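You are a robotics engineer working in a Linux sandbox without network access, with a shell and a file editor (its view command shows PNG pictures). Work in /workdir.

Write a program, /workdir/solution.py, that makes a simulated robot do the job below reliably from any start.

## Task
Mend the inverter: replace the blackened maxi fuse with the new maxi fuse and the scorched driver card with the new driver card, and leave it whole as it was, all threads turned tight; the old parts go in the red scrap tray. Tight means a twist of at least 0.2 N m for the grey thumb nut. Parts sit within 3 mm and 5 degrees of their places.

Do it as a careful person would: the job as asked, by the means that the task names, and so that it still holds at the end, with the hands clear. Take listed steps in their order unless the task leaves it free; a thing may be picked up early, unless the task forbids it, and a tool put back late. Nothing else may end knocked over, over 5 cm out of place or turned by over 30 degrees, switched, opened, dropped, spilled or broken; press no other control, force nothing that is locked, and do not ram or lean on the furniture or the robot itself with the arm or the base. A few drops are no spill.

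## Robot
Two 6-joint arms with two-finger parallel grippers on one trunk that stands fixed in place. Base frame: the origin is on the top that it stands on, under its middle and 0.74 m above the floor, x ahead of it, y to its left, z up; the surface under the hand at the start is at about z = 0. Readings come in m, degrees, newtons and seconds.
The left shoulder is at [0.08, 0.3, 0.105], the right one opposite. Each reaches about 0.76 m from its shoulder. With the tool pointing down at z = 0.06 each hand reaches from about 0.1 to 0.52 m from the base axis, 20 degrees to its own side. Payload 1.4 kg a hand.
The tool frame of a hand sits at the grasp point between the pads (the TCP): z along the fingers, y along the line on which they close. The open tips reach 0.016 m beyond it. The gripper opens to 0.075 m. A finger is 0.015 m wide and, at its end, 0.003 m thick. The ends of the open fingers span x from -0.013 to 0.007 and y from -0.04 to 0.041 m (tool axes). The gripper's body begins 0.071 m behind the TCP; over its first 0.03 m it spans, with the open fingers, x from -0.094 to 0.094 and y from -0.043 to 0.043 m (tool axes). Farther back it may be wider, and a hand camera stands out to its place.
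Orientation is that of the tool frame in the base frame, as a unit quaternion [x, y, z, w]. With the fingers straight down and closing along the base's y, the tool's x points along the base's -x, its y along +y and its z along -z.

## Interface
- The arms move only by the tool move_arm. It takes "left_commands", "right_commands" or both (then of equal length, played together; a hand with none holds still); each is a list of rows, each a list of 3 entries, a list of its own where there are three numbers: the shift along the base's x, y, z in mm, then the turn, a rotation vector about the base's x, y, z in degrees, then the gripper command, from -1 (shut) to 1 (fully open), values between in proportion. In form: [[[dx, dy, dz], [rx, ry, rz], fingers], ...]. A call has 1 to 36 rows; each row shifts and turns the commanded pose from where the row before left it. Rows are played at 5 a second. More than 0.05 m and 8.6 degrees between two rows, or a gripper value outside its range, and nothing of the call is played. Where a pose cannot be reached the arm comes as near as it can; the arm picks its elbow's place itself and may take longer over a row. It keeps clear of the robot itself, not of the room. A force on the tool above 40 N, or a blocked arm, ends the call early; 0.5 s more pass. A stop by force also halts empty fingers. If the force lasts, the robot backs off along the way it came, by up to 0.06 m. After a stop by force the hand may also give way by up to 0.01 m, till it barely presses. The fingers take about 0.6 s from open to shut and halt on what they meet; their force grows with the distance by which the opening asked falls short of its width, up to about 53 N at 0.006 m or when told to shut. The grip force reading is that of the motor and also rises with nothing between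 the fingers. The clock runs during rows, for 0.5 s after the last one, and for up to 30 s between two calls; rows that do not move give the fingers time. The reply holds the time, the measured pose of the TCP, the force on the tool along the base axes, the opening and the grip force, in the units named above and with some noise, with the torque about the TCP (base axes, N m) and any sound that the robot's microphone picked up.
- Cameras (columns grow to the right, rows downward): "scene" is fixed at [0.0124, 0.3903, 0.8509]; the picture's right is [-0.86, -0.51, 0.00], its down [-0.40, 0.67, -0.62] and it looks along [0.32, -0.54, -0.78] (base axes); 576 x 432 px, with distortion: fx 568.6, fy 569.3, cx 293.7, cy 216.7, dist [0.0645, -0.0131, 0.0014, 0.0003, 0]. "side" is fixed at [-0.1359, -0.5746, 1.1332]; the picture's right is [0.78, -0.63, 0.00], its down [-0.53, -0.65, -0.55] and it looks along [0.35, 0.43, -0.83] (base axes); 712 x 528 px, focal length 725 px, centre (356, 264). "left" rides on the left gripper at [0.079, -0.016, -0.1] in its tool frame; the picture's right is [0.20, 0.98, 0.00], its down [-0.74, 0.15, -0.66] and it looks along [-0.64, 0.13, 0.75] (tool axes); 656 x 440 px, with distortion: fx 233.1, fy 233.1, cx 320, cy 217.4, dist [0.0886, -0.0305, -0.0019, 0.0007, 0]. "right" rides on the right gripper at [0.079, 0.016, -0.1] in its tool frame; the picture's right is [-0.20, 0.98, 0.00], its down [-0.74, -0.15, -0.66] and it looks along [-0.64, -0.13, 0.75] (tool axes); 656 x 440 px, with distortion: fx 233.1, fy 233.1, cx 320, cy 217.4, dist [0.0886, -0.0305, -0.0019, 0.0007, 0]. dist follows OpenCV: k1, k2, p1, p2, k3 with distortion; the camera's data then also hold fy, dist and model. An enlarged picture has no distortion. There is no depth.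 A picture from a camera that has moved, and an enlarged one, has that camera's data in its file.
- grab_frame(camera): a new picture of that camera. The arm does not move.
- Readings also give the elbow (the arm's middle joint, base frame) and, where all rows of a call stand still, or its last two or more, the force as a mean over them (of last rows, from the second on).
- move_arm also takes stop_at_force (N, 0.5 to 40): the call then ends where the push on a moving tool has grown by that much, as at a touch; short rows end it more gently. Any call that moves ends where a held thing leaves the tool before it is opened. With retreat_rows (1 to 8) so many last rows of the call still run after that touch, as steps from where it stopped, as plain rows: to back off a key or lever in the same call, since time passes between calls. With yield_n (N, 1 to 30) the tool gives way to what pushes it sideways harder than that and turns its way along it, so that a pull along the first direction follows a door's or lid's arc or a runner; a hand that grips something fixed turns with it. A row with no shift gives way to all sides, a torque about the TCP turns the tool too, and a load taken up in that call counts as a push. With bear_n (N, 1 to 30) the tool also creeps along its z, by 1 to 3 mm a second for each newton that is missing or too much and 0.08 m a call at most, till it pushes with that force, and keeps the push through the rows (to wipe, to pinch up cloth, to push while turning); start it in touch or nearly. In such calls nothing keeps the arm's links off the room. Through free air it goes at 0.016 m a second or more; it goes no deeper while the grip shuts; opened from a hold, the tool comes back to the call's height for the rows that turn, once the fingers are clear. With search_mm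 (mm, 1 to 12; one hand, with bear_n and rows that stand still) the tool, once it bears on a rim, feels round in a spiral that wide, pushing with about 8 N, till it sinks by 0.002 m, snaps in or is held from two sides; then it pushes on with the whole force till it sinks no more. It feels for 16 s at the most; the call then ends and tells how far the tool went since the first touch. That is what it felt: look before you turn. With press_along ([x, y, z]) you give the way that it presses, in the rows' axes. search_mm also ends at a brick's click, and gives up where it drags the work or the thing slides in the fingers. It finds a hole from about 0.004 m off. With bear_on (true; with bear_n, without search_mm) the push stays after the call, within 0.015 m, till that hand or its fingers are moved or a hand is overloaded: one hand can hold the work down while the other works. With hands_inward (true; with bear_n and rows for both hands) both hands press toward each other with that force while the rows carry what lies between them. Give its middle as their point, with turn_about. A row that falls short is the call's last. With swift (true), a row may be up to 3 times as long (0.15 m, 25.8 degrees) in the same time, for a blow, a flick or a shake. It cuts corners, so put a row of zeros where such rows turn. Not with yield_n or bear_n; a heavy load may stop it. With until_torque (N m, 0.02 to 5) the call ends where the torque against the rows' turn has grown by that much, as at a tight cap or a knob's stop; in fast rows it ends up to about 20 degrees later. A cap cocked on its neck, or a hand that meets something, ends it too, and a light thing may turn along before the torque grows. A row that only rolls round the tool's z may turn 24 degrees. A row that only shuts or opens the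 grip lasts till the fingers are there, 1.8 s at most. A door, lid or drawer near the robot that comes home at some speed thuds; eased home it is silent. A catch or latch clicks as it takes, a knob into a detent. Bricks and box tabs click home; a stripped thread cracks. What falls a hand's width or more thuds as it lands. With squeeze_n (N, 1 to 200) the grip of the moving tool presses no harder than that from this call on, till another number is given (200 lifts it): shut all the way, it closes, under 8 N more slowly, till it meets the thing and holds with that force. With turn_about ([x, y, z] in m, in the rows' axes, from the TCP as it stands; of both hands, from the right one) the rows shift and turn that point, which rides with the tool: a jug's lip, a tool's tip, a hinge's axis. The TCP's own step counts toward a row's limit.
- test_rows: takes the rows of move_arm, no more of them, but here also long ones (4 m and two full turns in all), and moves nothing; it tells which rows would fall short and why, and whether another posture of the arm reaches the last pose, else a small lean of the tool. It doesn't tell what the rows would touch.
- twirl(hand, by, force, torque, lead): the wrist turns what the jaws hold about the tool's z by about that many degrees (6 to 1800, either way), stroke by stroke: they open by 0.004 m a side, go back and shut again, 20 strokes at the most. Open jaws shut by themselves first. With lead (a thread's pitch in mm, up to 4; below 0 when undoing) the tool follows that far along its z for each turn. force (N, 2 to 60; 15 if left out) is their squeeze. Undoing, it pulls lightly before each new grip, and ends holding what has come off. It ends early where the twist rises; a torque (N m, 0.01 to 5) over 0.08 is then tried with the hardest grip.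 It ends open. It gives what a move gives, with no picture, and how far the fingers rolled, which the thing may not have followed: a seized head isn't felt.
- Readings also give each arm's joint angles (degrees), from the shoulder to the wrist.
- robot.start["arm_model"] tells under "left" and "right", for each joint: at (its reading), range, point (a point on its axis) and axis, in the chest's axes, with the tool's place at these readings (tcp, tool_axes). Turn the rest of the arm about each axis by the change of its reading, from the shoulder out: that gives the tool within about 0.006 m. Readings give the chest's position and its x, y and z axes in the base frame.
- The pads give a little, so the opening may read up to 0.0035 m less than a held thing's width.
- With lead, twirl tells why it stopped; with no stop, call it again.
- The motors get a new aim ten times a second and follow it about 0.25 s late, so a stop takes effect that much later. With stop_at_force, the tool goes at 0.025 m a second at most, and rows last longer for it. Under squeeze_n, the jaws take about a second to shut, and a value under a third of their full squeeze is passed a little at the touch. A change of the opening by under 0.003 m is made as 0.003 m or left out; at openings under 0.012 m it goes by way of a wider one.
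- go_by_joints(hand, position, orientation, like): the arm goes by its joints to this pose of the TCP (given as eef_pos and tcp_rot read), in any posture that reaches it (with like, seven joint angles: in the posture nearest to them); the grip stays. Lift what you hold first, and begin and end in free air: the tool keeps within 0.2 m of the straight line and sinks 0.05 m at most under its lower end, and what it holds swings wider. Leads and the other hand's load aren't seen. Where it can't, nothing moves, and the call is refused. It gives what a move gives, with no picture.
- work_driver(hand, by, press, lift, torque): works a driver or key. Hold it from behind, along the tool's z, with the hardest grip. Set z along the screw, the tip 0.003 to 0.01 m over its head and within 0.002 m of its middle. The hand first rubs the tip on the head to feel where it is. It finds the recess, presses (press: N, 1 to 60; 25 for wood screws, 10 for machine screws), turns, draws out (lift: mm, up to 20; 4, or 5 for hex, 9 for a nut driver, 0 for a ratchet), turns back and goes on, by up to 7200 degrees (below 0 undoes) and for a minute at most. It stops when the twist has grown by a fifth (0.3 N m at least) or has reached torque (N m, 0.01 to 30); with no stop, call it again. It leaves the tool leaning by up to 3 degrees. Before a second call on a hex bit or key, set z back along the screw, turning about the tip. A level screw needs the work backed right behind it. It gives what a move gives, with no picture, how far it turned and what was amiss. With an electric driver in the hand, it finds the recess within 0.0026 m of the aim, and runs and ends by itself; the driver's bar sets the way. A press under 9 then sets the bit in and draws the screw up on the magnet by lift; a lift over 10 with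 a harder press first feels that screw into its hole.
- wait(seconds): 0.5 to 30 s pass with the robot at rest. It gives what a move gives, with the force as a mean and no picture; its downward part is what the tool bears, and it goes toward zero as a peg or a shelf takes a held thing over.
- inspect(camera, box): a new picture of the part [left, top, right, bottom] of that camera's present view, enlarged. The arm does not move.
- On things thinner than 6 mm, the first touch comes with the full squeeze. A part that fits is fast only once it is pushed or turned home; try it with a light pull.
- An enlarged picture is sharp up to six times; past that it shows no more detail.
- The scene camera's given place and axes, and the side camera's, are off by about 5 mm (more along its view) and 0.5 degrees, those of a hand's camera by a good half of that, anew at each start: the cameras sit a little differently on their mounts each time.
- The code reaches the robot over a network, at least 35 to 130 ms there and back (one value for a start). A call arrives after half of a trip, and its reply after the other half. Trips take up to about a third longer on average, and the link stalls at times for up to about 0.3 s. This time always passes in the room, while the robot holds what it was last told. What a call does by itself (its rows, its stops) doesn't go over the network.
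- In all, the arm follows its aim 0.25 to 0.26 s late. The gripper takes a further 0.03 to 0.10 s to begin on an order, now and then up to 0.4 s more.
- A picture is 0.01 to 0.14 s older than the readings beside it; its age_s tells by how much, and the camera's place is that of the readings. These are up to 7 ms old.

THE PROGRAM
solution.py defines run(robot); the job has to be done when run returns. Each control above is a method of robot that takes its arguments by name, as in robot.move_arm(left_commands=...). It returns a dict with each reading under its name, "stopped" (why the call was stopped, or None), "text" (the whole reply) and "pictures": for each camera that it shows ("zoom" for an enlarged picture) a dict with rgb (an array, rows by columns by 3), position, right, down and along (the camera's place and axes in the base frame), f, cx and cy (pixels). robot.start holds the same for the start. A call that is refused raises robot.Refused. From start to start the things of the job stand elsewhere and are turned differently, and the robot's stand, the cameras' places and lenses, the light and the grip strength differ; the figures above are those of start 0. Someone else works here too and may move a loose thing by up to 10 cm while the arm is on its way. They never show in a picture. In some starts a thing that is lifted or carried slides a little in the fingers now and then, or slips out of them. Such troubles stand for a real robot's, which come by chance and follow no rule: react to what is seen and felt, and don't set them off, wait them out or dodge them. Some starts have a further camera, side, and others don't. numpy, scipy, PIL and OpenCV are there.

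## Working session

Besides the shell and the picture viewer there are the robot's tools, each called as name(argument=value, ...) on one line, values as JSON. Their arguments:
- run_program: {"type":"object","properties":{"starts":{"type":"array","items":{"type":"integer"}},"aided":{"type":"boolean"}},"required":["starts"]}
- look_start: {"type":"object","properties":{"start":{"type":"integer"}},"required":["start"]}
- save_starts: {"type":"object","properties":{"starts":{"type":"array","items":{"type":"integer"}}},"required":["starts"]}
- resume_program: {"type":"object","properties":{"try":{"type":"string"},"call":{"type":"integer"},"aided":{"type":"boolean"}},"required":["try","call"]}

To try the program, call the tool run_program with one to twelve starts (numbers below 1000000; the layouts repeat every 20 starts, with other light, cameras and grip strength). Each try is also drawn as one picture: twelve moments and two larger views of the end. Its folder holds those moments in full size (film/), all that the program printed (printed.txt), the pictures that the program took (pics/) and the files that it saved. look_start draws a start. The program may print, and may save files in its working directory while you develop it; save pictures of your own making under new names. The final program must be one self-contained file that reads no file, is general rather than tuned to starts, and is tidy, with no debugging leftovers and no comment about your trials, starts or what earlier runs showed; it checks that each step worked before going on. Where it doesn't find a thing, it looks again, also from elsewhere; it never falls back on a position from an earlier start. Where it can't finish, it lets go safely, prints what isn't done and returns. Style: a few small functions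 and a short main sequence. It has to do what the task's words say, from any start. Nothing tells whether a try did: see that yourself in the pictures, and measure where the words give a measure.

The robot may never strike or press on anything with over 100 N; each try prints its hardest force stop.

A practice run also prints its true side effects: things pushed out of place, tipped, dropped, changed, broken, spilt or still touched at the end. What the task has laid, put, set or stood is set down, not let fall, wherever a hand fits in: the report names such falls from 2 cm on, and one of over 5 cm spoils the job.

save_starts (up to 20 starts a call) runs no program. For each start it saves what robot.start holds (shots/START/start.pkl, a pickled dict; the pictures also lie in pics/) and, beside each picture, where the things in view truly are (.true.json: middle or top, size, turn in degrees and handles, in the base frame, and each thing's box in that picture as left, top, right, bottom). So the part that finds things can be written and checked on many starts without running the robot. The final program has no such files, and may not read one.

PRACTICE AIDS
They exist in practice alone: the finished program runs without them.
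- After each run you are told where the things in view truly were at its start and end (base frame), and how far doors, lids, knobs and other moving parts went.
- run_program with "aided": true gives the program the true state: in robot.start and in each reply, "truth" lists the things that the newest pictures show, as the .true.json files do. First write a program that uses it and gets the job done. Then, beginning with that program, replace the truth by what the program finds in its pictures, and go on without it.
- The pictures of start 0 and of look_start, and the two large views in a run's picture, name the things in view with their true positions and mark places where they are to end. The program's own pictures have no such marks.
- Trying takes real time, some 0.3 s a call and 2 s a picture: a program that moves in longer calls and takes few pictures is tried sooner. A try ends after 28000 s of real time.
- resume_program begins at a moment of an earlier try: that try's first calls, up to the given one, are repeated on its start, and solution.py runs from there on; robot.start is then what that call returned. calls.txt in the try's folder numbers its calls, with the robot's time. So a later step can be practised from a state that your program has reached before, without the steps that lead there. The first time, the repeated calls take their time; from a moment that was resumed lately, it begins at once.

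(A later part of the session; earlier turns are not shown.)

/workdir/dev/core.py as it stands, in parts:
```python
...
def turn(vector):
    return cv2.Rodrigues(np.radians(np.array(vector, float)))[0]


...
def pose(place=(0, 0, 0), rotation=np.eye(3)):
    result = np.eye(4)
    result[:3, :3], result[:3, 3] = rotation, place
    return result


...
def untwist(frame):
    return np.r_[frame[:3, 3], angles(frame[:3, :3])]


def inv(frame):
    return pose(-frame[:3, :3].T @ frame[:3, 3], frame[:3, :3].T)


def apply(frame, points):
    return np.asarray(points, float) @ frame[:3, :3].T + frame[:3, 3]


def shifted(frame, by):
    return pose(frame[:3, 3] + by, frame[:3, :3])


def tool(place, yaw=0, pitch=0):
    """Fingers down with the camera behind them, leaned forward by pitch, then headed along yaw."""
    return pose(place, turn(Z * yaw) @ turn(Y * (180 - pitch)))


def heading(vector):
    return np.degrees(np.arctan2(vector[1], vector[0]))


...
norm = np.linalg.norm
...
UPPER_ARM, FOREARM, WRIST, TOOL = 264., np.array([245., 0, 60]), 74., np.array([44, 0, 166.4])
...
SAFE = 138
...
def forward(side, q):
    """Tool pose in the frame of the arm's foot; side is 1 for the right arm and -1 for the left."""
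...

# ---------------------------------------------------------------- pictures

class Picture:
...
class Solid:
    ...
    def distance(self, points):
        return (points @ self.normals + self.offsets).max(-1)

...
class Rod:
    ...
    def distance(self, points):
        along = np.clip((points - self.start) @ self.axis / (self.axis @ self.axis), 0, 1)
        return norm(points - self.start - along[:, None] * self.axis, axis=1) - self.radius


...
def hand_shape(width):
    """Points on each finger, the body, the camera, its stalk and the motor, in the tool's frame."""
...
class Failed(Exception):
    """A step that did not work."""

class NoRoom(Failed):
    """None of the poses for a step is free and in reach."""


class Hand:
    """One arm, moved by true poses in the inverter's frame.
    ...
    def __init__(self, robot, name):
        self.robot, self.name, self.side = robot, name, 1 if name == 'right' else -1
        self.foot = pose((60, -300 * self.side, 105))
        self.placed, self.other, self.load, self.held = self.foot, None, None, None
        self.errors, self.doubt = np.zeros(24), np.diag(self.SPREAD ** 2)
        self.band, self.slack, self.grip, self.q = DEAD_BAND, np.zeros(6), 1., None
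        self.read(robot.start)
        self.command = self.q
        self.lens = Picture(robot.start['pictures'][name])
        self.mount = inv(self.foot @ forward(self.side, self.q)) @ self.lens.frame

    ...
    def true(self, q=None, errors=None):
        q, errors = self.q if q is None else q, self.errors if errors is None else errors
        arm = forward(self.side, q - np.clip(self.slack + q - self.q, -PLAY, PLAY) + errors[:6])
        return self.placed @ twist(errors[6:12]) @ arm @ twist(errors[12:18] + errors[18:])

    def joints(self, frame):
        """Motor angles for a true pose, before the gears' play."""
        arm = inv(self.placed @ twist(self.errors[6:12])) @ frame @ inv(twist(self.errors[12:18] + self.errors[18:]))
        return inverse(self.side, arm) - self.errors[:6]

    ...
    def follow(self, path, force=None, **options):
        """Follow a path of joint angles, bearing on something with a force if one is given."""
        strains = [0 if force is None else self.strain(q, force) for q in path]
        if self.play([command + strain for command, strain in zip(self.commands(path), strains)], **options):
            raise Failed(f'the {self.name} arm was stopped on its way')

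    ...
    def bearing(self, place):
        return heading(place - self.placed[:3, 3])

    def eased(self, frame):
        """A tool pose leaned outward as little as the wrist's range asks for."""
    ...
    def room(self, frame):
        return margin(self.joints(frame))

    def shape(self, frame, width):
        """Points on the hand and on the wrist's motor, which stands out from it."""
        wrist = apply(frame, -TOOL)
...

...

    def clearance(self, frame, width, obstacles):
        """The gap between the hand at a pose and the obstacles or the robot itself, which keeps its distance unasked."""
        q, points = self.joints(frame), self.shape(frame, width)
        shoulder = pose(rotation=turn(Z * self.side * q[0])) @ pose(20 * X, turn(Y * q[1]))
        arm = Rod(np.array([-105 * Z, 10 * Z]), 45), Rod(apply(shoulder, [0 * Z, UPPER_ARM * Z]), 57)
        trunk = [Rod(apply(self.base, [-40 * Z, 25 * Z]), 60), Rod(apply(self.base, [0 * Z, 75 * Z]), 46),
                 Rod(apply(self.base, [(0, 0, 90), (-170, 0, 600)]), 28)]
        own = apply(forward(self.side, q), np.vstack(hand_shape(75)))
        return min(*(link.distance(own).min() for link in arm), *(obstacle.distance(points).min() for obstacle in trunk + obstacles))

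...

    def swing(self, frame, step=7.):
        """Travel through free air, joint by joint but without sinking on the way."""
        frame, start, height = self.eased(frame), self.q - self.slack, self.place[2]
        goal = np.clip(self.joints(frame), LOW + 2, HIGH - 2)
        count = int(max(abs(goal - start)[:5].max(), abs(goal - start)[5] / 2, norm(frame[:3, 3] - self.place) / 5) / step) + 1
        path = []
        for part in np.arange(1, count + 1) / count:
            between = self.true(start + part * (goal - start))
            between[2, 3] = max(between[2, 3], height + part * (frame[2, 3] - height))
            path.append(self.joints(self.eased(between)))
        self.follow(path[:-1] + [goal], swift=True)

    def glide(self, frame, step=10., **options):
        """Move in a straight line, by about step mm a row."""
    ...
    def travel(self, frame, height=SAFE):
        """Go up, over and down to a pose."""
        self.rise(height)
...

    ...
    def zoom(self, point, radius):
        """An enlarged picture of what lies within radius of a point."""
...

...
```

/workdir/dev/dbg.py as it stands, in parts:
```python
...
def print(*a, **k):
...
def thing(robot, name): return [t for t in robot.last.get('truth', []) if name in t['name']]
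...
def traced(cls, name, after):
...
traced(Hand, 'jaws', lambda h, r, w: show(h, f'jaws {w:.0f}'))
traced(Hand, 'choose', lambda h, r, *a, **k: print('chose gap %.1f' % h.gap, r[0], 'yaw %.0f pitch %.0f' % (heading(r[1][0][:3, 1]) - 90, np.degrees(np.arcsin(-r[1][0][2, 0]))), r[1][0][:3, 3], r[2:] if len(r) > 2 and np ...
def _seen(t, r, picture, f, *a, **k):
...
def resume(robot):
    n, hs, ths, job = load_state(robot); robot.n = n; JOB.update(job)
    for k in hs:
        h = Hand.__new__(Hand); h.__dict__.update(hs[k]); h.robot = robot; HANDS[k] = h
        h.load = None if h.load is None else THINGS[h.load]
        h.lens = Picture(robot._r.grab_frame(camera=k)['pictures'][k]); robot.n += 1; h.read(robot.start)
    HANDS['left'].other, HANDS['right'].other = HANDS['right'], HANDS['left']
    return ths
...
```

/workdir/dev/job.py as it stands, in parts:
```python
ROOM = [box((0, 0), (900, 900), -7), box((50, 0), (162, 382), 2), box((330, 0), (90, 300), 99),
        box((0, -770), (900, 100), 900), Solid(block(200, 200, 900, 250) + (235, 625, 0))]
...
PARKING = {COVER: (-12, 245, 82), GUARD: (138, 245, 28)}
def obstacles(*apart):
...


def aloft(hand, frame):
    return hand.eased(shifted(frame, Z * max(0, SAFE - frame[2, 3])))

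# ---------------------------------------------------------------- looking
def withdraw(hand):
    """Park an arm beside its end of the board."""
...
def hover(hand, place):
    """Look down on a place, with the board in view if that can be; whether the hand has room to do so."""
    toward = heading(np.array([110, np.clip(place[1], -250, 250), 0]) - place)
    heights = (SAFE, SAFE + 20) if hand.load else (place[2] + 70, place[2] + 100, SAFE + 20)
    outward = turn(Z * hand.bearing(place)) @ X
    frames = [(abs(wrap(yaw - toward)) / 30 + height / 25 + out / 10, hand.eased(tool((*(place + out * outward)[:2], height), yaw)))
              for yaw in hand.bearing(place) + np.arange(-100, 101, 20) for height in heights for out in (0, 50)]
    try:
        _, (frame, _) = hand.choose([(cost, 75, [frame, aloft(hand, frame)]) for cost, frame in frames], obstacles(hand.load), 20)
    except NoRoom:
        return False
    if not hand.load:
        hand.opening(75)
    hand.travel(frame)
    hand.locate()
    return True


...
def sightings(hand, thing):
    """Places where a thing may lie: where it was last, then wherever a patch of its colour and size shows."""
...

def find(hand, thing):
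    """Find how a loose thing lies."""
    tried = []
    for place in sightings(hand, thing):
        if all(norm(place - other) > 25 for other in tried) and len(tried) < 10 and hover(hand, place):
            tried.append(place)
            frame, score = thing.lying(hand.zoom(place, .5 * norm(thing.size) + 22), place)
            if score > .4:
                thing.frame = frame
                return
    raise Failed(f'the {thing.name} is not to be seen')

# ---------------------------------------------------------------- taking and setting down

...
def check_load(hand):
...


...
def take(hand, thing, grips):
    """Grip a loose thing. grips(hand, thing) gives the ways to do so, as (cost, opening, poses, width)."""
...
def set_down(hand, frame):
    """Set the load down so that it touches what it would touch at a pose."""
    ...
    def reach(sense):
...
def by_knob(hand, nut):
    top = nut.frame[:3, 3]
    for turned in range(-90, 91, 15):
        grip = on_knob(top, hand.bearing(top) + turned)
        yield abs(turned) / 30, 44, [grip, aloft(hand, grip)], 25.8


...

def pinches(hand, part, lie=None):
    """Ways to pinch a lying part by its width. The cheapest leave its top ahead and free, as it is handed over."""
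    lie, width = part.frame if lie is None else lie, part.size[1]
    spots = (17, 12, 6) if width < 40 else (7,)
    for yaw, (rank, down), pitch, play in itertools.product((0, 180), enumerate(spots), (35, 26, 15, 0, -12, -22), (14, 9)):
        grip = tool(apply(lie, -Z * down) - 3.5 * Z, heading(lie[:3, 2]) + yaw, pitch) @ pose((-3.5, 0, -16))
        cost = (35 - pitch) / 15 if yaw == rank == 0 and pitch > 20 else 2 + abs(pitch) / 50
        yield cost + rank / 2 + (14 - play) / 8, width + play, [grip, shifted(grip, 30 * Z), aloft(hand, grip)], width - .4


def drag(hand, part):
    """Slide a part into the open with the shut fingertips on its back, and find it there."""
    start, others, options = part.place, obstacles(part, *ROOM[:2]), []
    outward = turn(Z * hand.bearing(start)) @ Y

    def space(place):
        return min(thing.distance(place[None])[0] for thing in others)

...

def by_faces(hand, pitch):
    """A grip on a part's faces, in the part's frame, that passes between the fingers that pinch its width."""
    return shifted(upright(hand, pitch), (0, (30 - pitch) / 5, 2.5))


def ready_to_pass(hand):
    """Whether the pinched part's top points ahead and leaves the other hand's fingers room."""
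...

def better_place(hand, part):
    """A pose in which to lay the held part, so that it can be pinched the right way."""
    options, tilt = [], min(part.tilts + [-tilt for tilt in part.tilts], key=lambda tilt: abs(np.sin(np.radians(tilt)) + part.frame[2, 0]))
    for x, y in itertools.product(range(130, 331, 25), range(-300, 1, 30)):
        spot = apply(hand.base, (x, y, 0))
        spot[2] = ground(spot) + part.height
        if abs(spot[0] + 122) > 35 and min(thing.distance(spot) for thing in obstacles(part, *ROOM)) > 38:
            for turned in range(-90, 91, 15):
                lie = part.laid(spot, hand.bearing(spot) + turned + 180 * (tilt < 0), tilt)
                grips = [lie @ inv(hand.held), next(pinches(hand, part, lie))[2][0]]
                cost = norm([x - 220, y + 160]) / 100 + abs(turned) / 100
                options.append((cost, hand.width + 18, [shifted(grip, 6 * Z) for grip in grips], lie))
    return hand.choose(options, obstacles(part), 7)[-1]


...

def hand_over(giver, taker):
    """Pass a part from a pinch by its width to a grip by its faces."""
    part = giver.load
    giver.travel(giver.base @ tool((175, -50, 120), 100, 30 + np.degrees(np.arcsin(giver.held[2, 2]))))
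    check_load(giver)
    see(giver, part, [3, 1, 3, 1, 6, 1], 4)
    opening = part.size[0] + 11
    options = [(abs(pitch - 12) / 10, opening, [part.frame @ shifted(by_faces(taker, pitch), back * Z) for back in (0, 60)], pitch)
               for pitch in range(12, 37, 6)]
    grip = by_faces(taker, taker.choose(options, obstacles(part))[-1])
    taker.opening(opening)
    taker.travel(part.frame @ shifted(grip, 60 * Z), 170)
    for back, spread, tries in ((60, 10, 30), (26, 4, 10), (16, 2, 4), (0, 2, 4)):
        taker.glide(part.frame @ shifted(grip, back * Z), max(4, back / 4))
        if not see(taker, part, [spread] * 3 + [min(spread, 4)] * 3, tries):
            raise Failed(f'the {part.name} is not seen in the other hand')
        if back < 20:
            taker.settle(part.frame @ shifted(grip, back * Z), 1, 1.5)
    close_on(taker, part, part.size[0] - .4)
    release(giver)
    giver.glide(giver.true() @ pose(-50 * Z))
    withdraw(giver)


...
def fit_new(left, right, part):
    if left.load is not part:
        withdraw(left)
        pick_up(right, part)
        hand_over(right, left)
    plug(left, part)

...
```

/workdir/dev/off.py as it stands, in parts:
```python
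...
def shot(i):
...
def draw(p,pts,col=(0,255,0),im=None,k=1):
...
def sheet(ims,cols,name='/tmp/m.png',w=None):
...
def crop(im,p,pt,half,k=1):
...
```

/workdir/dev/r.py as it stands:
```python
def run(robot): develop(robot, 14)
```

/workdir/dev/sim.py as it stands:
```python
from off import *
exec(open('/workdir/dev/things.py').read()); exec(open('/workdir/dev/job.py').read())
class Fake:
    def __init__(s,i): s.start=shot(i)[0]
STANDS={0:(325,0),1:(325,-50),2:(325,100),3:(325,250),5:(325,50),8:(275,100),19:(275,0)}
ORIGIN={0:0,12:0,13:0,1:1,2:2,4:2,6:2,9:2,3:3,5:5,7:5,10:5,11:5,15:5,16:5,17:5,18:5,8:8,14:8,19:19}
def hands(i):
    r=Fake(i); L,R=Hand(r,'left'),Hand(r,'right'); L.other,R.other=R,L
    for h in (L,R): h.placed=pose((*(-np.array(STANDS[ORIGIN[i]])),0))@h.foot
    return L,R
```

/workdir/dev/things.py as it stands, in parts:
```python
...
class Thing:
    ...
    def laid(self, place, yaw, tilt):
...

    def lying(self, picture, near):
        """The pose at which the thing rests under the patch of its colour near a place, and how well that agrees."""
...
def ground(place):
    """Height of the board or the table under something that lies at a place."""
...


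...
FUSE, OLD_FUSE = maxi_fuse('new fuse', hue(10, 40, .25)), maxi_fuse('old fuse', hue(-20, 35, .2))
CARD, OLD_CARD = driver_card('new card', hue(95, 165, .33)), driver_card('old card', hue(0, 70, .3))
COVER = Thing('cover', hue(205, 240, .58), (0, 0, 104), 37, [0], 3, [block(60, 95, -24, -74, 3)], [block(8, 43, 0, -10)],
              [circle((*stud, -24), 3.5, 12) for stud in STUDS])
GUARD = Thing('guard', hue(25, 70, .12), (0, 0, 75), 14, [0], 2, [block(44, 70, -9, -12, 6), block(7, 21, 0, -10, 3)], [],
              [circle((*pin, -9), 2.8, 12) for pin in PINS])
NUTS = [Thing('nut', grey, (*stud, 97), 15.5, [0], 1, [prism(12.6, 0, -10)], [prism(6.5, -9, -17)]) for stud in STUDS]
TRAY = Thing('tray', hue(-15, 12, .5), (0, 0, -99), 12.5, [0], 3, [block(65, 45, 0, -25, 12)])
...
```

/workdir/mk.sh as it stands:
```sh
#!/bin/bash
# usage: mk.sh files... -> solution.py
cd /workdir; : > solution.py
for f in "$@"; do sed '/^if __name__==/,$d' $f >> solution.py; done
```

View /tmp/m.png

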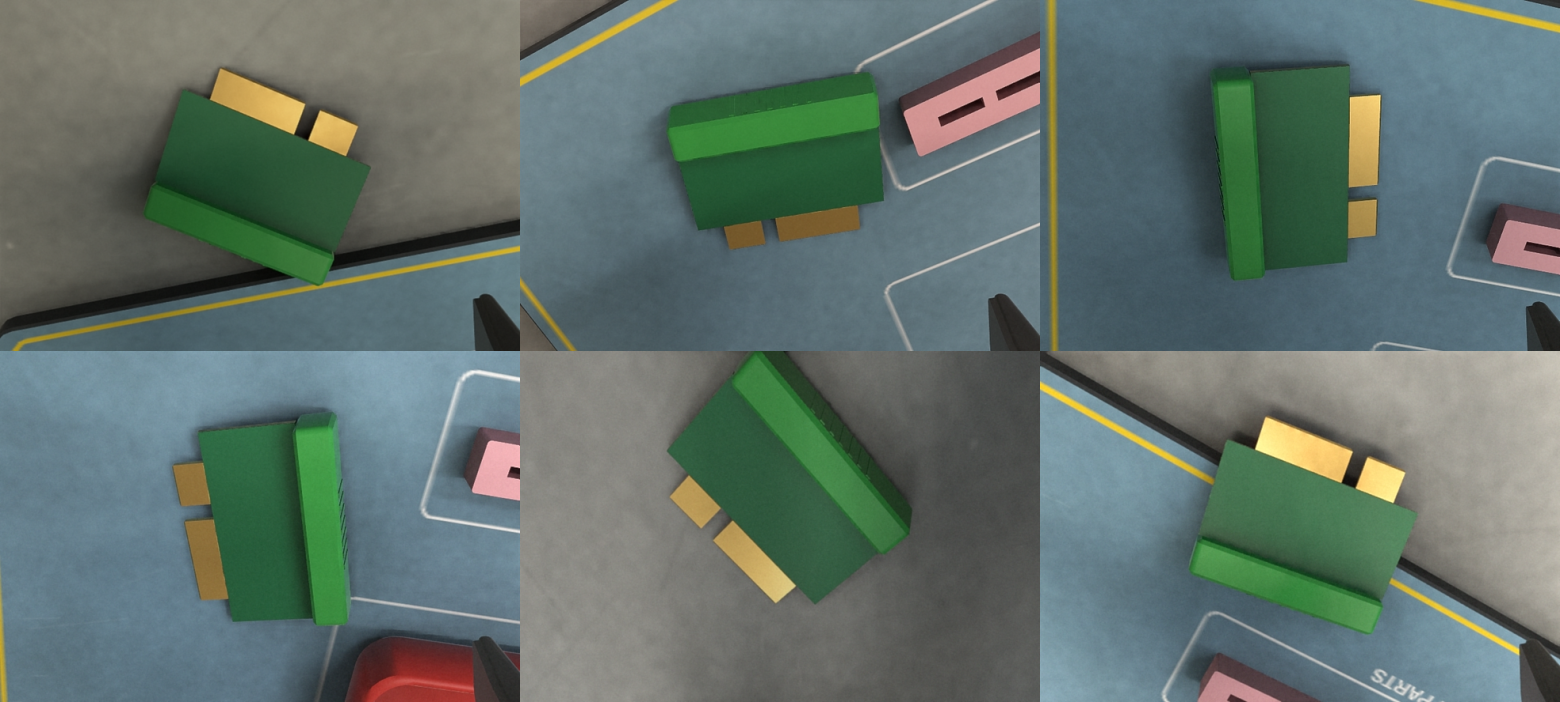

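```bash
cd /workdir && export PYTHONPATH=$PYTHONPATH:/workdir/dev && python3 - <<'E'
import re
s=open('dev/core.py').read()
a=s.index('    def clearance(self'); b=s.index('    def swing(self')
s=s[:a]+'''    def links(self, q):
        """The arm's column and upper arm, in the frame of its foot."""
        shoulder = pose(rotation=turn(Z * self.side * q[0])) @ pose(20 * X, turn(Y * q[1]))
        return Rod(np.array([-105 * Z, 10 * Z]), 45), Rod(apply(shoulder, [0 * Z, UPPER_ARM * Z]), 57)

    def clearance(self, frame, width, obstacles):
        """The gap between the hand at a pose and the obstacles or the robot itself, which keeps its distance unasked."""
        q, points, other = self.joints(frame), self.shape(frame, width), self.other
        read = apply(forward(self.side, q), np.vstack(hand_shape(75)))
        trunk = [Rod(apply(self.base, [-40 * Z, 25 * Z]), 60), Rod(apply(self.base, [0 * Z, 75 * Z]), 46),
                 Rod(apply(self.base, [(0, 0, 90), (-170, 0, 600)]), 28)]
        return min(*(link.distance(read).min() for link in self.links(q)),
                   *(link.distance(apply(inv(other.foot) @ self.foot, read)).min() for link in other.links(other.q)),
                   *(obstacle.distance(points).min() for obstacle in trunk + obstacles))

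    def choose(self, options, obstacles, enough=8.):
        """Of options (cost, opening, poses, ...), the one in reach with the most clearance for its cost."""
        def price(option):
            return option[0] + 8 * sum(norm(untwist(inv(frame) @ option[2][0])) < 15 for frame in self.barred)

        best, chosen = -np.inf, None
        for option in sorted(options, key=price):
            cost, width, frames = price(option), *option[1:3]
            if enough - cost > best and min(map(self.room, frames)) > 3:
                gap = min(self.clearance(frame, width, obstacles) for frame in frames)
                if gap > 0 and min(gap, enough) - cost > best:
                    best, chosen = min(gap, enough) - cost, option
        if chosen is None:
            raise NoRoom(f'the {self.name} hand has no room')
        self.gap = best + price(chosen)
        self.aim = [chosen[2][0]]
        return chosen[1:]

'''+s[b:]
s=s.replace('''            raise Failed(f'the {self.name} arm was stopped on its way')''','''            self.barred += self.aim
            raise Failed(f'the {self.name} arm was stopped on its way')''')
s=s.replace("        self.read(robot.start)\n        self.command = self.q\n","        self.aim, self.barred = [], []\n        self.read(robot.start)\n        self.command = self.q\n")
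open('dev/core.py','w').write(s)

s=open('dev/job.py').read()
s=s.replace('''def aloft(hand, frame):
    return hand.eased(shifted(frame, Z * max(0, SAFE - frame[2, 3])))
''','''def descent(hand, frame):
    """A pose, and those on the way down to it."""
    return [frame] + [hand.eased(shifted(frame, Z * up)) for up in np.arange(SAFE - frame[2, 3], 5, -28)]
''')
s=s.replace("_, (frame, _) = hand.choose([(cost, 75, [frame, aloft(hand, frame)]) for cost, frame in frames]","_, (frame, *_) = hand.choose([(cost, 75, descent(hand, frame)) for cost, frame in frames]")
s=s.replace("[grip, aloft(hand, grip)]","descent(hand, grip)")
a=s.index('def find(hand'); b=s.index('# ---------------------------------------------------------------- taking')
s=s[:a]+'''def make_out(hand, thing, place):
    """Look at a place from close by; whether the thing lies there or next to it."""
    for _ in range(3):
        if not hover(hand, place):
            break
        frame, score = thing.lying(hand.zoom(place, .5 * norm(thing.size) + 22), place)
        place, expected = apply(frame, thing.middle), place
        if score > .4 and norm(place - expected) < 20:
            thing.frame = frame
            return True
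        if not 20 < norm(place - expected) < 100:
            break
    return False


def find(hand, thing):
    """Find how a loose thing lies."""
    tried = []
    for place in sightings(hand, thing):
        if all(norm(place - other) > 25 for other in tried) and len(tried) < 10:
            if make_out(hand, thing, place):
                return
            tried.append(place)
    raise Failed(f'the {thing.name} is not to be seen')

'''+s[b:]
a=s.index('def pinches('); b=s.index('def by_faces(')
s=s[:a]+'''def pinches(hand, part, lie=None):
    """Ways to pinch a lying part. The cheapest take its width and leave its top ahead and free, as it is handed over."""
    lie, width = part.frame if lie is None else lie, part.size[1]

    def way(spot, sunk, yaw, pitch):
        return descent(hand, tool(apply(lie, spot) - sunk * Z, heading(lie[:3, 2]) + yaw, pitch) @ pose((-3.5, 0, -16)))

    spots, length, sunk = ((17, 12, 6), 33.5, 3.5) if part is FUSE else ((7,), 9, 1)
    for yaw, (rank, down), pitch in itertools.product((0, 180), enumerate(spots), (35, 26, 15, 0, -12, -22)):
        cost, frames = (35 - pitch) / 15 if yaw == rank == 0 and pitch > 20 else 2 + abs(pitch) / 50, way(-down * Z, 3.5, yaw, pitch)
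        for play in (14, 9):
            yield cost + rank / 2 + (14 - play) / 8, width + play, frames, width - .4
    for yaw, aside, pitch in itertools.product((90, -90, 70, -70, 110, -110), (-8.3, 8.3), (20, 0, -15, -30)):
        yield 4 + abs(abs(yaw) - 90) / 10 + abs(pitch) / 50, length + 14, way((0, aside, -length / 2), sunk, yaw, pitch), length


'''+s[b:]
a=s.index('def better_place('); b=s.index('def hand_over(')
s=s[:a]+'''def better_place(hand, taker, part):
    """A pose in which a hand can lay the part down, so that the taker can pinch it the right way."""
    options, tilt = [], min(part.tilts + [-tilt for tilt in part.tilts], key=lambda tilt: abs(np.sin(np.radians(tilt)) + part.frame[2, 0]))
    for x, y in itertools.product(range(130, 331, 25), range(-300, 1, 30)):
        spot = apply(hand.base, (x, y, 0))
        spot[2] = ground(spot) + part.height
        if abs(spot[0] + 122) > 35 and min(thing.distance(spot) for thing in obstacles(part, *ROOM)) > 38:
            for turned in range(-90, 91, 15):
                lie = part.laid(spot, taker.bearing(spot) + turned + 180 * (tilt < 0), tilt)
                _, opening, frames, _ = next(pinches(taker, part, lie))
                if all(taker.room(frame) > 6 and taker.clearance(frame, opening, obstacles(part)) > 4 for frame in frames):
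                    grip = shifted(lie @ inv(hand.held), 3 * Z)
                    options.append((norm([x - 220, y + 160]) / 100 + abs(turned) / 100, hand.width + 18, descent(hand, grip), lie))
    return hand.choose(options, obstacles(part), 7)[-1]


def pick_up(hand, part):
    """Pinch a part as it is handed over; if it lies badly for that, either hand first lays it elsewhere."""
    for _ in range(4):
        withdraw(hand.other)
        try:
            take(hand, part, pinches)
        except NoRoom:
            withdraw(hand)
            take(hand.other, part, pinches)
        holder = hand if hand.load else hand.other
        holder.glide(shifted(holder.true(), 30 * Z), 6)
        check_load(holder)
        if holder is hand and ready_to_pass(hand):
            return
        set_down(holder, better_place(holder, hand, part))
    raise Failed(f'the {part.name} cannot be taken the right way')


'''+s[b:]
s=s.replace("        withdraw(left)\n        pick_up(right, part)","        pick_up(right, part)")
open('dev/job.py','w').write(s)
s=open('dev/dbg.py').read()
s=s.replace("h = Hand.__new__(Hand); h.__dict__","h = Hand.__new__(Hand); h.aim, h.barred = [], []; h.__dict__")
open('dev/dbg.py','w').write(s)
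E
cat > /tmp/a.py <<'E'
from sim import *
import time
COVER.frame=pose(PARKING[COVER]); GUARD.frame=pose(PARKING[GUARD])
for n,y in zip(NUTS,(84,56,-56,-84)): n.frame=pose((118,y,25))
def park(h):
    foot = h.placed[:3, 3]; aside = max(0, h.side * foot[1] + (440 if h.side > 0 else 285))
    place = foot + (max(205 ** 2 - aside ** 2, 70 ** 2) ** .5, -h.side * aside, 45); h.q=h.joints(h.eased(tool(place, h.bearing(place), 10)))
for i in map(int,sys.argv[1:]):
    l,r=hands(i); th=shot(i)[1]; O=np.array([*STANDS[ORIGIN[i]],0]); park(l); park(r)
    t=th['red scrap tray']; TRAY.frame=pose(np.r_[(np.array(t['centre'])*1000-O)[:2],33],turn(Z*t['yaw']))
    fr={}
    for part,name in ((FUSE,'new maxi fuse'),(CARD,'new driver card')):
        t=th[name]; fr[part]=(np.array(t['centre'])*1000-O,t['yaw'],t['tilt'])
    out=[]; t0=time.time()
    for part in fr:
        c,yaw,tilt=fr[part]; res=[]
        for flip in (90,-90):
            FUSE.frame=FUSE.seat
            if part is FUSE: CARD.frame=CARD.laid(fr[CARD][0],fr[CARD][1]+90,-80)
            part.frame=part.laid(c,yaw+flip,part.tilts[0])
            for h in (r,l):
                opts=list(pinches(h,part))
                try:
                    ch=h.choose(opts,obstacles(part),6); cost=[o[0] for o in opts if o[2] is ch[1] and o[1]==ch[0]][0]; s=f'{h.name[0]}{cost:.1f}/{h.gap:.0f}'
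                except Failed: continue
                if cost>=2 or h is l:
                    h.held=inv(ch[1][0])@part.frame; h.width=ch[2]
                    try: lie=better_place(h,r,part); s+=f'->{(lie[:2,3]+O[:2]).round()}'
                    except Failed: s+='->NOPLACE'
                res.append(s); break
            else: res.append('NONE')
        out.append(f'{part.name[4:]} {(c+O).round().astype(int)[:2]} {res}')
    print(i,*out,'%.0fs'%(time.time()-t0),flush=True)
E
(python3 /tmp/a.py 0 1 2 3 4 5 6 7 8 9 > /tmp/a1.txt & python3 /tmp/a.py 10 11 12 13 14 15 16 17 18 19 > /tmp/a2.txt; wait); cat /tmp/a1.txt /tmp/a2.txt
```

```text
0 fuse [ 237 -144] ['r2.2/6->[ 165. -148.]', 'r0.0/5'] card [ 181 -296] ['r4.0/6->[ 170. -147.]', 'NONE'] 10s
1 fuse [ 290 -186] ['r0.6/4', 'r2.7/5->NOPLACE'] card [ 261 -348] ['r4.0/6->[ 170. -147.]', 'r2.0/6->[ 170. -147.]'] 14s
2 fuse [232 -64] ['r4.3/5->NOPLACE', 'r0.0/5'] card [ 258 -218] ['r0.6/6', 'r0.0/6'] 7s
3 fuse [140 119] ['r2.0/6->[ 254. -139.]', 'r0.6/6'] card [116 -50] ['r2.0/6->[ 267. -109.]', 'r0.0/6'] 21s
4 fuse [ 151 -108] ['r0.0/6', 'r2.0/6->[ 266. -211.]'] card [ 128 -208] ['r6.3/6->[ 295. -204.]', 'NONE'] 11s
5 fuse [123 -98] ['r0.6/6', 'r2.0/6->[ 165. -148.]'] card [ 234 -247] ['r0.0/6', 'r2.0/6->[ 170. -147.]'] 10s
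6 fuse [ 206 -112] ['r2.0/6->[ 166. -150.]', 'r0.6/5'] card [ 288 -212] ['r0.6/6', 'r0.0/6'] 5s
7 fuse [118 -82] ['r0.0/6', 'r2.0/6->[ 166. -150.]'] card [ 315 -181] ['r2.3/6->[ 170. -123.]', 'r0.0/4'] 11s
8 fuse [153 -56] ['r2.0/4->[ 230. -199.]', 'r2.0/4->[ 266. -211.]'] card [  18 -137] ['r2.0/6->[ 271. -211.]', 'r0.0/6'] 13s
9 fuse [ 76 -30] ['r4.6/5->[151. -80.]', 'r4.3/6->[ 315. -206.]'] card [ 211 -163] ['r0.0/6', 'r2.0/6->[ 268. -219.]'] 22s
10 fuse [ 287 -137] ['r6.0/6->[ 153. -140.]', 'r0.6/1'] card [ 190 -225] ['r4.0/6->[ 170. -147.]', 'r4.0/6->[ 170. -147.]'] 21s
11 fuse [ 292 -115] ['r4.4/6->[ 165. -148.]', 'r4.4/6->[ 153. -140.]'] card [ 232 -176] ['r2.0/6->[ 170. -147.]', 'r0.0/6'] 22s
12 fuse [ 219 -121] ['r0.0/5', 'r0.0/5'] card [ 282 -303] ['r0.6/6', 'r4.0/6->[ 170. -147.]'] 5s
13 fuse [ 141 -161] ['r2.2/6->[ 165. -117.]', 'r2.2/6->[ 165. -148.]'] card [ 199 -272] ['r4.0/6->[ 152. -135.]', 'r4.0/6->[ 170. -147.]'] 16s
14 fuse [168 -57] ['r0.6/6', 'r2.0/6->[ 240. -213.]'] card [ 263 -146] ['r2.5/6->NOPLACE', 'r2.9/5->[ 235. -195.]'] 11s
15 fuse [ 185 -150] ['r0.0/6', 'r2.2/6->[ 165. -148.]'] card [ 225 -198] ['r0.0/6', 'r2.0/6->[ 171. -151.]'] 12s
16 fuse [ 233 -125] ['r2.5/6->[ 165. -148.]', 'r0.0/5'] card [ 261 -286] ['r0.6/6', 'r0.0/6'] 5s
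17 fuse [ 162 -167] ['r2.2/6->[ 165. -148.]', 'r2.2/6->[ 165. -117.]'] card [ 235 -260] ['r2.0/6->[ 171. -151.]', 'r0.0/6'] 16s
18 fuse [ 194 -133] ['r3.0/6->[ 165. -148.]', 'r0.0/6'] card [ 229 -237] ['r0.6/3', 'r2.0/6->[ 170. -147.]'] 11s
19 fuse [  64 -123] ['r4.0/6->[ 316. -269.]', 'r4.0/6->[ 316. -269.]'] card [ 160 -229] ['r4.6/1->[ 321. -268.]', 'r2.0/0->[ 321. -268.]'] 10s
```

```bash
cd /workdir && grep -n "def \(descent\|make_out\|pinches\|better_place\|pick_up\|drag\|aloft\)" dev/job.py; grep -n "aloft\|drag(" dev/job.py; grep -n "barred\|def links" dev/core.py; ls runs | tail -3
```

```text
15:def descent(hand, frame):
90:def make_out(hand, thing, place):
490:def pinches(hand, part, lie=None):
522:def better_place(hand, taker, part):
538:def pick_up(hand, part):
394:        self.aim, self.barred = [], []
490:            self.barred += self.aim
535:    def links(self, q):
553:            return option[0] + 8 * sum(norm(untwist(inv(frame) @ option[2][0])) < 15 for frame in self.barred)
023_start19
024_start19
025_start19
```

```bash
cd /workdir && export PYTHONPATH=$PYTHONPATH:/workdir/dev && cat > /tmp/e.py <<'E'
from sim import *
ims=[]
for i in range(20):
    s,th=shot(i); p=Picture(s['pictures']['side' if 'side' in s['pictures'] else 'scene']); c=np.array(th['new driver card']['centre'])*1000
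    k=5; im=cv2.resize(p.rgb.astype(np.uint8),None,fx=k,fy=k,interpolation=cv2.INTER_CUBIC)
    yaw=th['new driver card']['yaw']
    im=draw(p,c+np.outer(np.arange(30,50,1.),turn(Z*(yaw+90))@X),(255,0,255),im,k)
    im=crop(im,p,c,150,k); cv2.putText(im,str(i),(5,30),0,1,(255,255,0),2); ims.append(im)
sheet(ims,7,w=220)
E
python3 /tmp/e.py
```

```text
(no output)
```

View /tmp/m.png

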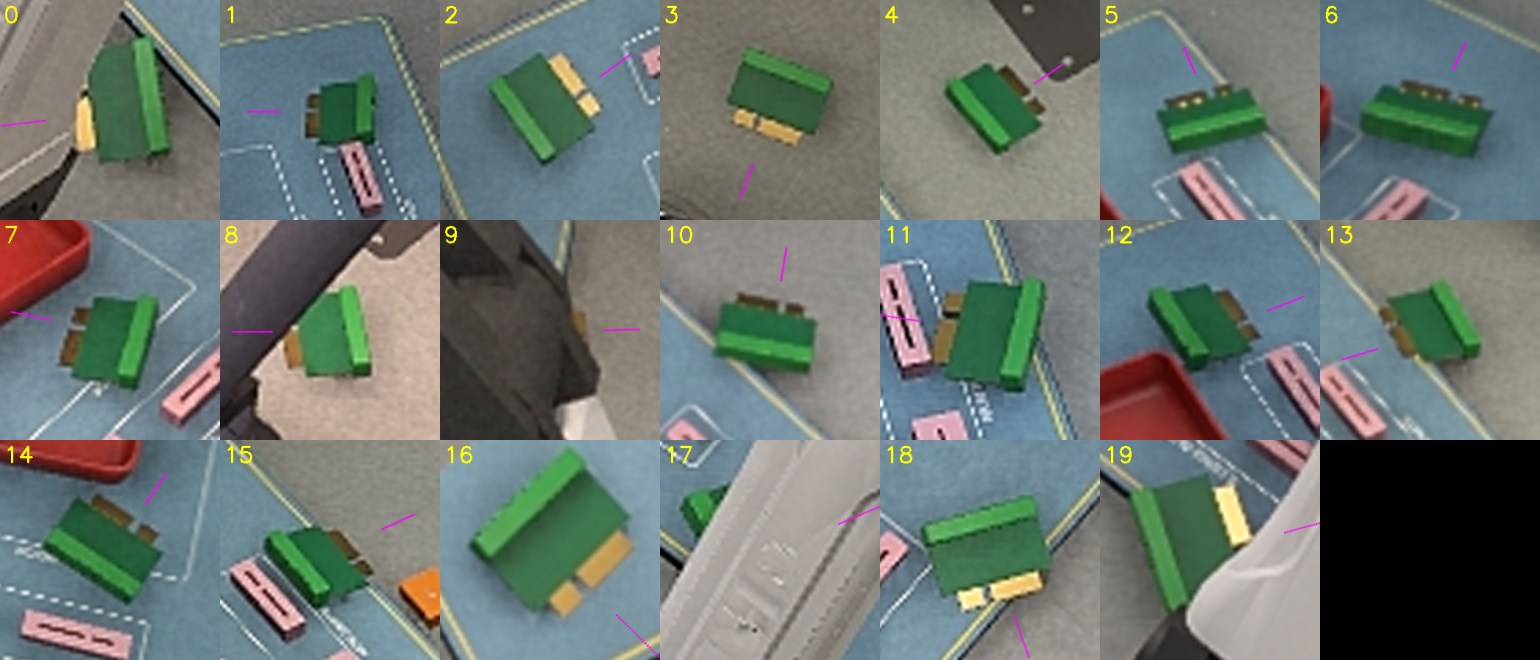

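```bash
cd /workdir && export PYTHONPATH=$PYTHONPATH:/workdir/dev && python3 - <<'E'
s=open('dev/core.py').read()
a=s.index('    def choose(self'); b=s.index('    def swing(self')
s=s[:a]+'''    def best(self, options, obstacles, enough=8.):
        """Of options (cost, opening, poses, ...), the one in reach with the most clearance for its cost, and its merit."""
        def price(option):
            return option[0] + 8 * sum(norm(untwist(inv(frame) @ option[2][0])) < 15 for frame in self.barred)

        merit, chosen = -np.inf, None
        for option in sorted(options, key=price):
            cost, width, frames = price(option), *option[1:3]
            if enough - cost > merit and min(map(self.room, frames)) > 3:
                gap = min(self.clearance(frame, width, obstacles) for frame in frames)
                if gap > 0 and min(gap, enough) - cost > merit:
                    merit, chosen = min(gap, enough) - cost, option
        return chosen, merit

    def choose(self, options, obstacles, enough=8.):
        chosen, _ = self.best(options, obstacles, enough)
        if chosen is None:
            raise Failed(f'the {self.name} hand has no room')
        self.aim = [chosen[2][0]]
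        return chosen[1:]

'''+s[b:]
s=s.replace('''class NoRoom(Failed):
    """None of the poses for a step is free and in reach."""


''','')
open('dev/core.py','w').write(s)
s=open('dev/job.py').read()
s=s.replace('''    try:
        _, (frame, *_) = hand.choose([(cost, 75, descent(hand, frame)) for cost, frame in frames], obstacles(hand.load), 20)
    except NoRoom:
        return False
    if not hand.load:
        hand.opening(75)
    hand.travel(frame)
''','''    options = [(cost, 75, descent(hand, frame)) for cost, frame in frames]
    if hand.best(options, obstacles(hand.load), 20)[0] is None:
        return False
    if not hand.load:
        hand.opening(75)
    hand.travel(hand.choose(options, obstacles(hand.load), 20)[1][0])
''')
a=s.index('def better_place('); b=s.index('def hand_over(')
s=s[:a]+'''def better_place(hand, taker, part):
    """A pose in which a hand can lay the part down, if possible so that the taker can pinch it the right way."""
    options, tilt = [], min(part.tilts + [-tilt for tilt in part.tilts], key=lambda tilt: abs(np.sin(np.radians(tilt)) + part.frame[2, 0]))
    for x, y in itertools.product(range(110, 361, 25), range(-360, 31, 30)):
        spot = apply(hand.base, (x, y, 0))
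        spot[2] = ground(spot) + part.height
        if abs(spot[0] + 122) > 35 and min(thing.distance(spot) for thing in obstacles(part, *ROOM)) > 38:
            for turned in range(-105, 106, 15):
                lie = part.laid(spot, taker.bearing(spot) + turned + 180 * (tilt < 0), tilt)
                frames = descent(hand, shifted(lie @ inv(hand.held), 3 * Z))
                if min(map(hand.room, frames)) > 3:
                    merit = taker.best(itertools.islice(pinches(taker, part, lie), 0, 4, 2), obstacles(part), 6)[1]
                    options.append((norm([x - 220, y + 160]) / 100 + abs(turned) / 100 - max(merit, -3), hand.width + 18, frames, lie))
    return hand.choose(options, obstacles(part), 7)[-1]


def pick_up(hand, part):
    """Pinch a part as it is handed over; if it lies badly for that, either hand first lays it elsewhere."""
    def merit(hand):
        return hand.best(pinches(hand, part), obstacles(part), 6)[1]

    for _ in range(4):
        holder = hand.other if hand.other.load else hand
        if not holder.load and merit(hand) < 0:
            withdraw(hand)
            holder = max(hand, hand.other, key=merit)
        withdraw(holder.other)
        take(holder, part, pinches)
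        holder.glide(shifted(holder.true(), 30 * Z), 6)
        check_load(holder)
        if holder is hand and ready_to_pass(hand):
            return
        set_down(holder, better_place(holder, hand, part))
    raise Failed(f'the {part.name} cannot be taken the right way')


'''+s[b:]
s=s.replace('''    if left.load is not part:
        pick_up(right, part)''','''    if left.load is not part or abs(left.held[1, 0]) < .8:
        pick_up(right, part)''')
open('dev/job.py','w').write(s)
s=open('dev/dbg.py').read()
s=s.replace("traced(Hand, 'choose', lambda h, r, *a, **k: print('chose gap %.1f' % h.gap,","traced(Hand, 'best', lambda h, r, *a, **k: setattr(h, 'gap', (r[1] + r[0][0], r[0][0]) if r[0] else (0, 0)))\ntraced(Hand, 'choose', lambda h, r, *a, **k: print('chose gap %.1f cost %.1f' % h.gap,")
open('dev/dbg.py','w').write(s)
s=open('/tmp/a.py').read()
s=s.replace("for flip in (90,-90):","for flip in ((90,-90) if part is FUSE else (90,)):")
a=s.index("            for h in (r,l):"); b=s.index("        out.append")
s=s[:a]+'''            B={h:h.best(pinches(h,part),obstacles(part),6) for h in (r,l)}; h=r if B[r][1]>=0 else max(r,l,key=lambda h:B[h][1]); o,m=B[h]
            if o is None: res.append('NONE'); continue
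            s=f'{h.name[0]}{o[0]:.1f}/{m+o[0]:.0f}'
            if o[0]>=2 or h is l:
                h.held=inv(o[2][0])@part.frame; h.width=o[3]
                try:
                    lie=better_place(h,r,part); o2,m2=r.best(pinches(r,part,lie),obstacles(part),6); s+=f'->{(lie[:2,3]+O[:2]).round()} c{o2[0]:.1f}/{m2+o2[0]:.0f}'
                except Failed: s+='->NOPLACE'
            res.append(s)
'''+s[b:]
open('/tmp/a.py','w').write(s)
E
(python3 /tmp/a.py 0 1 2 3 4 5 6 7 8 9 > /tmp/a1.txt & python3 /tmp/a.py 10 11 12 13 14 15 16 17 18 19 > /tmp/a2.txt; wait); cat /tmp/a1.txt /tmp/a2.txt
```

```text
0 fuse [ 237 -144] ['r2.2/6->[ 171. -148.] c0.0/6', 'r0.0/5'] card [ 181 -296] ['r4.0/6->[ 175. -147.] c0.0/6'] 44s
1 fuse [ 290 -186] ['r0.6/4', 'r2.7/5->[169.  24.] c0.6/6'] card [ 261 -348] ['r4.0/6->[ 175. -147.] c0.0/6'] 28s
2 fuse [232 -64] ['r4.3/5->[ 285. -289.] c0.0/6', 'r0.0/5'] card [ 258 -218] ['r0.6/6'] 14s
3 fuse [140 119] ['r2.0/6->[ 259. -139.] c0.0/6', 'r0.6/6'] card [116 -50] ['r2.0/6->[ 274. -172.] c0.0/6'] 65s
4 fuse [ 151 -108] ['r0.0/6', 'r2.0/6->[164. -50.] c0.0/6'] card [ 128 -208] ['r6.3/6->[ 300. -204.] c0.0/6'] 44s
5 fuse [123 -98] ['r0.6/6', 'r2.0/6->[ 171. -148.] c0.0/6'] card [ 234 -247] ['r0.0/6'] 21s
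6 fuse [ 206 -112] ['r2.0/6->[ 171. -151.] c0.0/6', 'r0.6/5'] card [ 288 -212] ['r0.6/6'] 10s
7 fuse [118 -82] ['r0.0/6', 'r2.0/6->[ 171. -151.] c0.0/6'] card [ 315 -181] ['r2.3/6->[ 175. -155.] c0.0/6'] 26s
8 fuse [153 -56] ['r2.0/4->[ 120. -117.] c0.0/6', 'r2.0/4->[117. -82.] c0.0/6'] card [  18 -137] ['r2.0/6->[ 269. -197.] c0.0/6'] 68s
9 fuse [ 76 -30] ['r4.6/5->[170. -86.] c0.0/6', 'r4.3/6->[164. -50.] c0.0/6'] card [ 211 -163] ['r0.0/6'] 46s
10 fuse [ 287 -137] ['r6.0/6->[ 158. -139.] c0.0/6', 'r0.6/1'] card [ 190 -225] ['r4.0/6->[ 175. -147.] c0.0/6'] 39s
11 fuse [ 292 -115] ['r4.4/6->[ 171. -148.] c0.0/6', 'r4.4/6->[ 158. -139.] c0.0/6'] card [ 232 -176] ['r2.0/6->[ 324. -173.] c0.0/6'] 73s
12 fuse [ 219 -121] ['r0.0/5', 'r0.0/5'] card [ 282 -303] ['r0.6/6'] 1s
13 fuse [ 141 -161] ['r2.2/6->[ 170. -117.] c0.0/6', 'r2.2/6->[ 171. -148.] c0.0/6'] card [ 199 -272] ['r4.0/6->[ 157. -135.] c0.0/6'] 51s
14 fuse [168 -57] ['r0.6/6', 'r2.0/6->[117. -82.] c0.0/6'] card [ 263 -146] ['r2.5/6->[ 268. -194.] c0.0/6'] 34s
15 fuse [ 185 -150] ['r0.0/6', 'r2.2/6->[ 171. -148.] c0.0/6'] card [ 225 -198] ['r0.0/6'] 22s
16 fuse [ 233 -125] ['r2.5/6->[ 171. -148.] c0.0/6', 'r0.0/5'] card [ 261 -286] ['r0.6/6'] 25s
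17 fuse [ 162 -167] ['r2.2/6->[ 171. -148.] c0.0/6', 'r2.2/6->[ 170. -117.] c0.0/6'] card [ 235 -260] ['r2.0/6->[ 176. -151.] c0.0/6'] 59s
18 fuse [ 194 -133] ['r3.0/6->[ 171. -148.] c0.0/6', 'r0.0/6'] card [ 229 -237] ['r0.6/3'] 29s
19 fuse [  64 -123] ['r4.0/6->[107. -80.] c0.0/6', 'r4.0/6->[107. -80.] c0.0/6'] card [ 160 -229] ['l6.3/6->[120. -48.] c0.0/6'] 32s
```

```bash
cd /workdir && python3 - <<'E'
s=open('dev/job.py').read()
a=s.index('def better_place('); b=s.index('def pick_up(')
s=s[:a]+'''def better_places(hand, taker, part):
    """Ways for a hand to lay the part down; the cheapest let the taker pinch it the right way."""
    good, tilt = 0, min(part.tilts + [-tilt for tilt in part.tilts], key=lambda tilt: abs(np.sin(np.radians(tilt)) + part.frame[2, 0]))
    for x, y in sorted(itertools.product(range(-110, 141, 25), range(-210, 181, 30)), key=norm):
        spot = apply(hand.base, (220 + x, y - 160, 0))
        spot[2] = ground(spot) + part.height
        if good < 12 and abs(spot[0] + 122) > 35 and min(thing.distance(spot) for thing in obstacles(part, *ROOM)) > 38:
            for turned in range(-105, 106, 15):
                lie = part.laid(spot, taker.bearing(spot) + turned + 180 * (tilt < 0), tilt)
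                frames = descent(hand, shifted(lie @ inv(hand.held), 3 * Z))
                if min(map(hand.room, frames)) > 3 and hand.clearance(frames[0], hand.width + 18, obstacles(part)) > 0:
                    merit = taker.best(itertools.islice(pinches(taker, part, lie), 0, 4, 2), obstacles(part), 6)[1]
                    good += merit > 4
                    yield norm([x, y]) / 100 + abs(turned) / 100 - max(merit, -3), hand.width + 18, frames, lie


'''+s[b:]
s=s.replace("set_down(holder, better_place(holder, hand, part))","set_down(holder, holder.choose(better_places(holder, hand, part), obstacles(part), 7)[-1])")
open('dev/job.py','w').write(s)
E
./mk.sh dev/core.py dev/things.py dev/job.py dev/dbg.py dev/r.py && python3 -c "import ast;ast.parse(open('solution.py').read())"
```

```text
(no output)
```

resume_program(try="022_start19", call=612, aided=true)

```text
start 19: the program ran to its end; ended at 1116 s after 130 calls; force stops 0; side effects: none; picture: runs/026_start19/film.png
truly, at the start (base frame, m): inverter guard middle [0.275, 0.0, 0.069], turned -90.0 degrees; inverter cover middle [0.275, 0.0, 0.067], turned -90.0 degrees; new maxi fuse middle [0.064, -0.123, 0.005], turned 30.0 degrees; new driver card middle [0.16, -0.229, 0.012], turned -122.0 degrees; grey thumb nut middle [0.224, 0.086, 0.088], turned -90.0 degrees; grey thumb nut middle [0.326, 0.086, 0.088], turned -90.0 degrees; grey thumb nut middle [0.223, -0.086, 0.088], turned -90.0 degrees; grey thumb nut middle [0.326, -0.086, 0.088], turned -90.0 degrees; inv scrap top [0.338, -0.172, 0.012], turned -178.0 degrees; red scrap tray middle [0.338, -0.172, 0.021], turned -178.0 degrees; repair kit board middle [0.325, 0.0, 0.011], turned -90.0 degrees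; inverter chassis middle [0.275, 0.006, 0.048], turned -90.0 degrees; inverter leaflet middle [0.593, 0.0, 0.133], turned -90.0 degrees
truly, at the end (base frame, m): inverter guard middle [0.412, 0.245, 0.022], turned -90.0 degrees; inverter cover middle [0.258, 0.247, 0.045], turned -90.0 degrees; new maxi fuse middle [0.251, 0.03, 0.037], turned -90.0 degrees; new driver card middle [0.253, -0.024, 0.041], turned -90.0 degrees; grey thumb nut middle [0.391, 0.084, 0.017], turned -104.0 degrees; grey thumb nut middle [0.424, 0.056, 0.017], turned -116.0 degrees; grey thumb nut middle [0.391, -0.083, 0.017], turned -137.0 degrees; grey thumb nut middle [0.421, -0.059, 0.017], turned -118.0 degrees; scorched driver card middle [0.365, -0.179, 0.016], turned -173.0 degrees; inverter chassis middle [0.275, 0.007, 0.048], turned -90.0 degrees; repair kit board middle [0.325, 0.0, 0.011], turned -90.0 degrees; red scrap tray middle [0.338, -0.172, 0.021], turned -178.0 degrees; inverter leaflet middle [0.593, 0.0, 0.133], turned -90.0 degrees
resumed 025_start19/marks.pkl 622 miss 0.00 time 937.9 937.9
10 654 Trouble: the left arm was stopped on its way.
11 744 Trouble: the left hand has no room.
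11 746 Trouble: the left hand has no room.
11 748 Trouble: the left hand has no room.
11 750 Trouble: the left hand has no room.
FAILED step 11 call 752 Failed('gave up')
```

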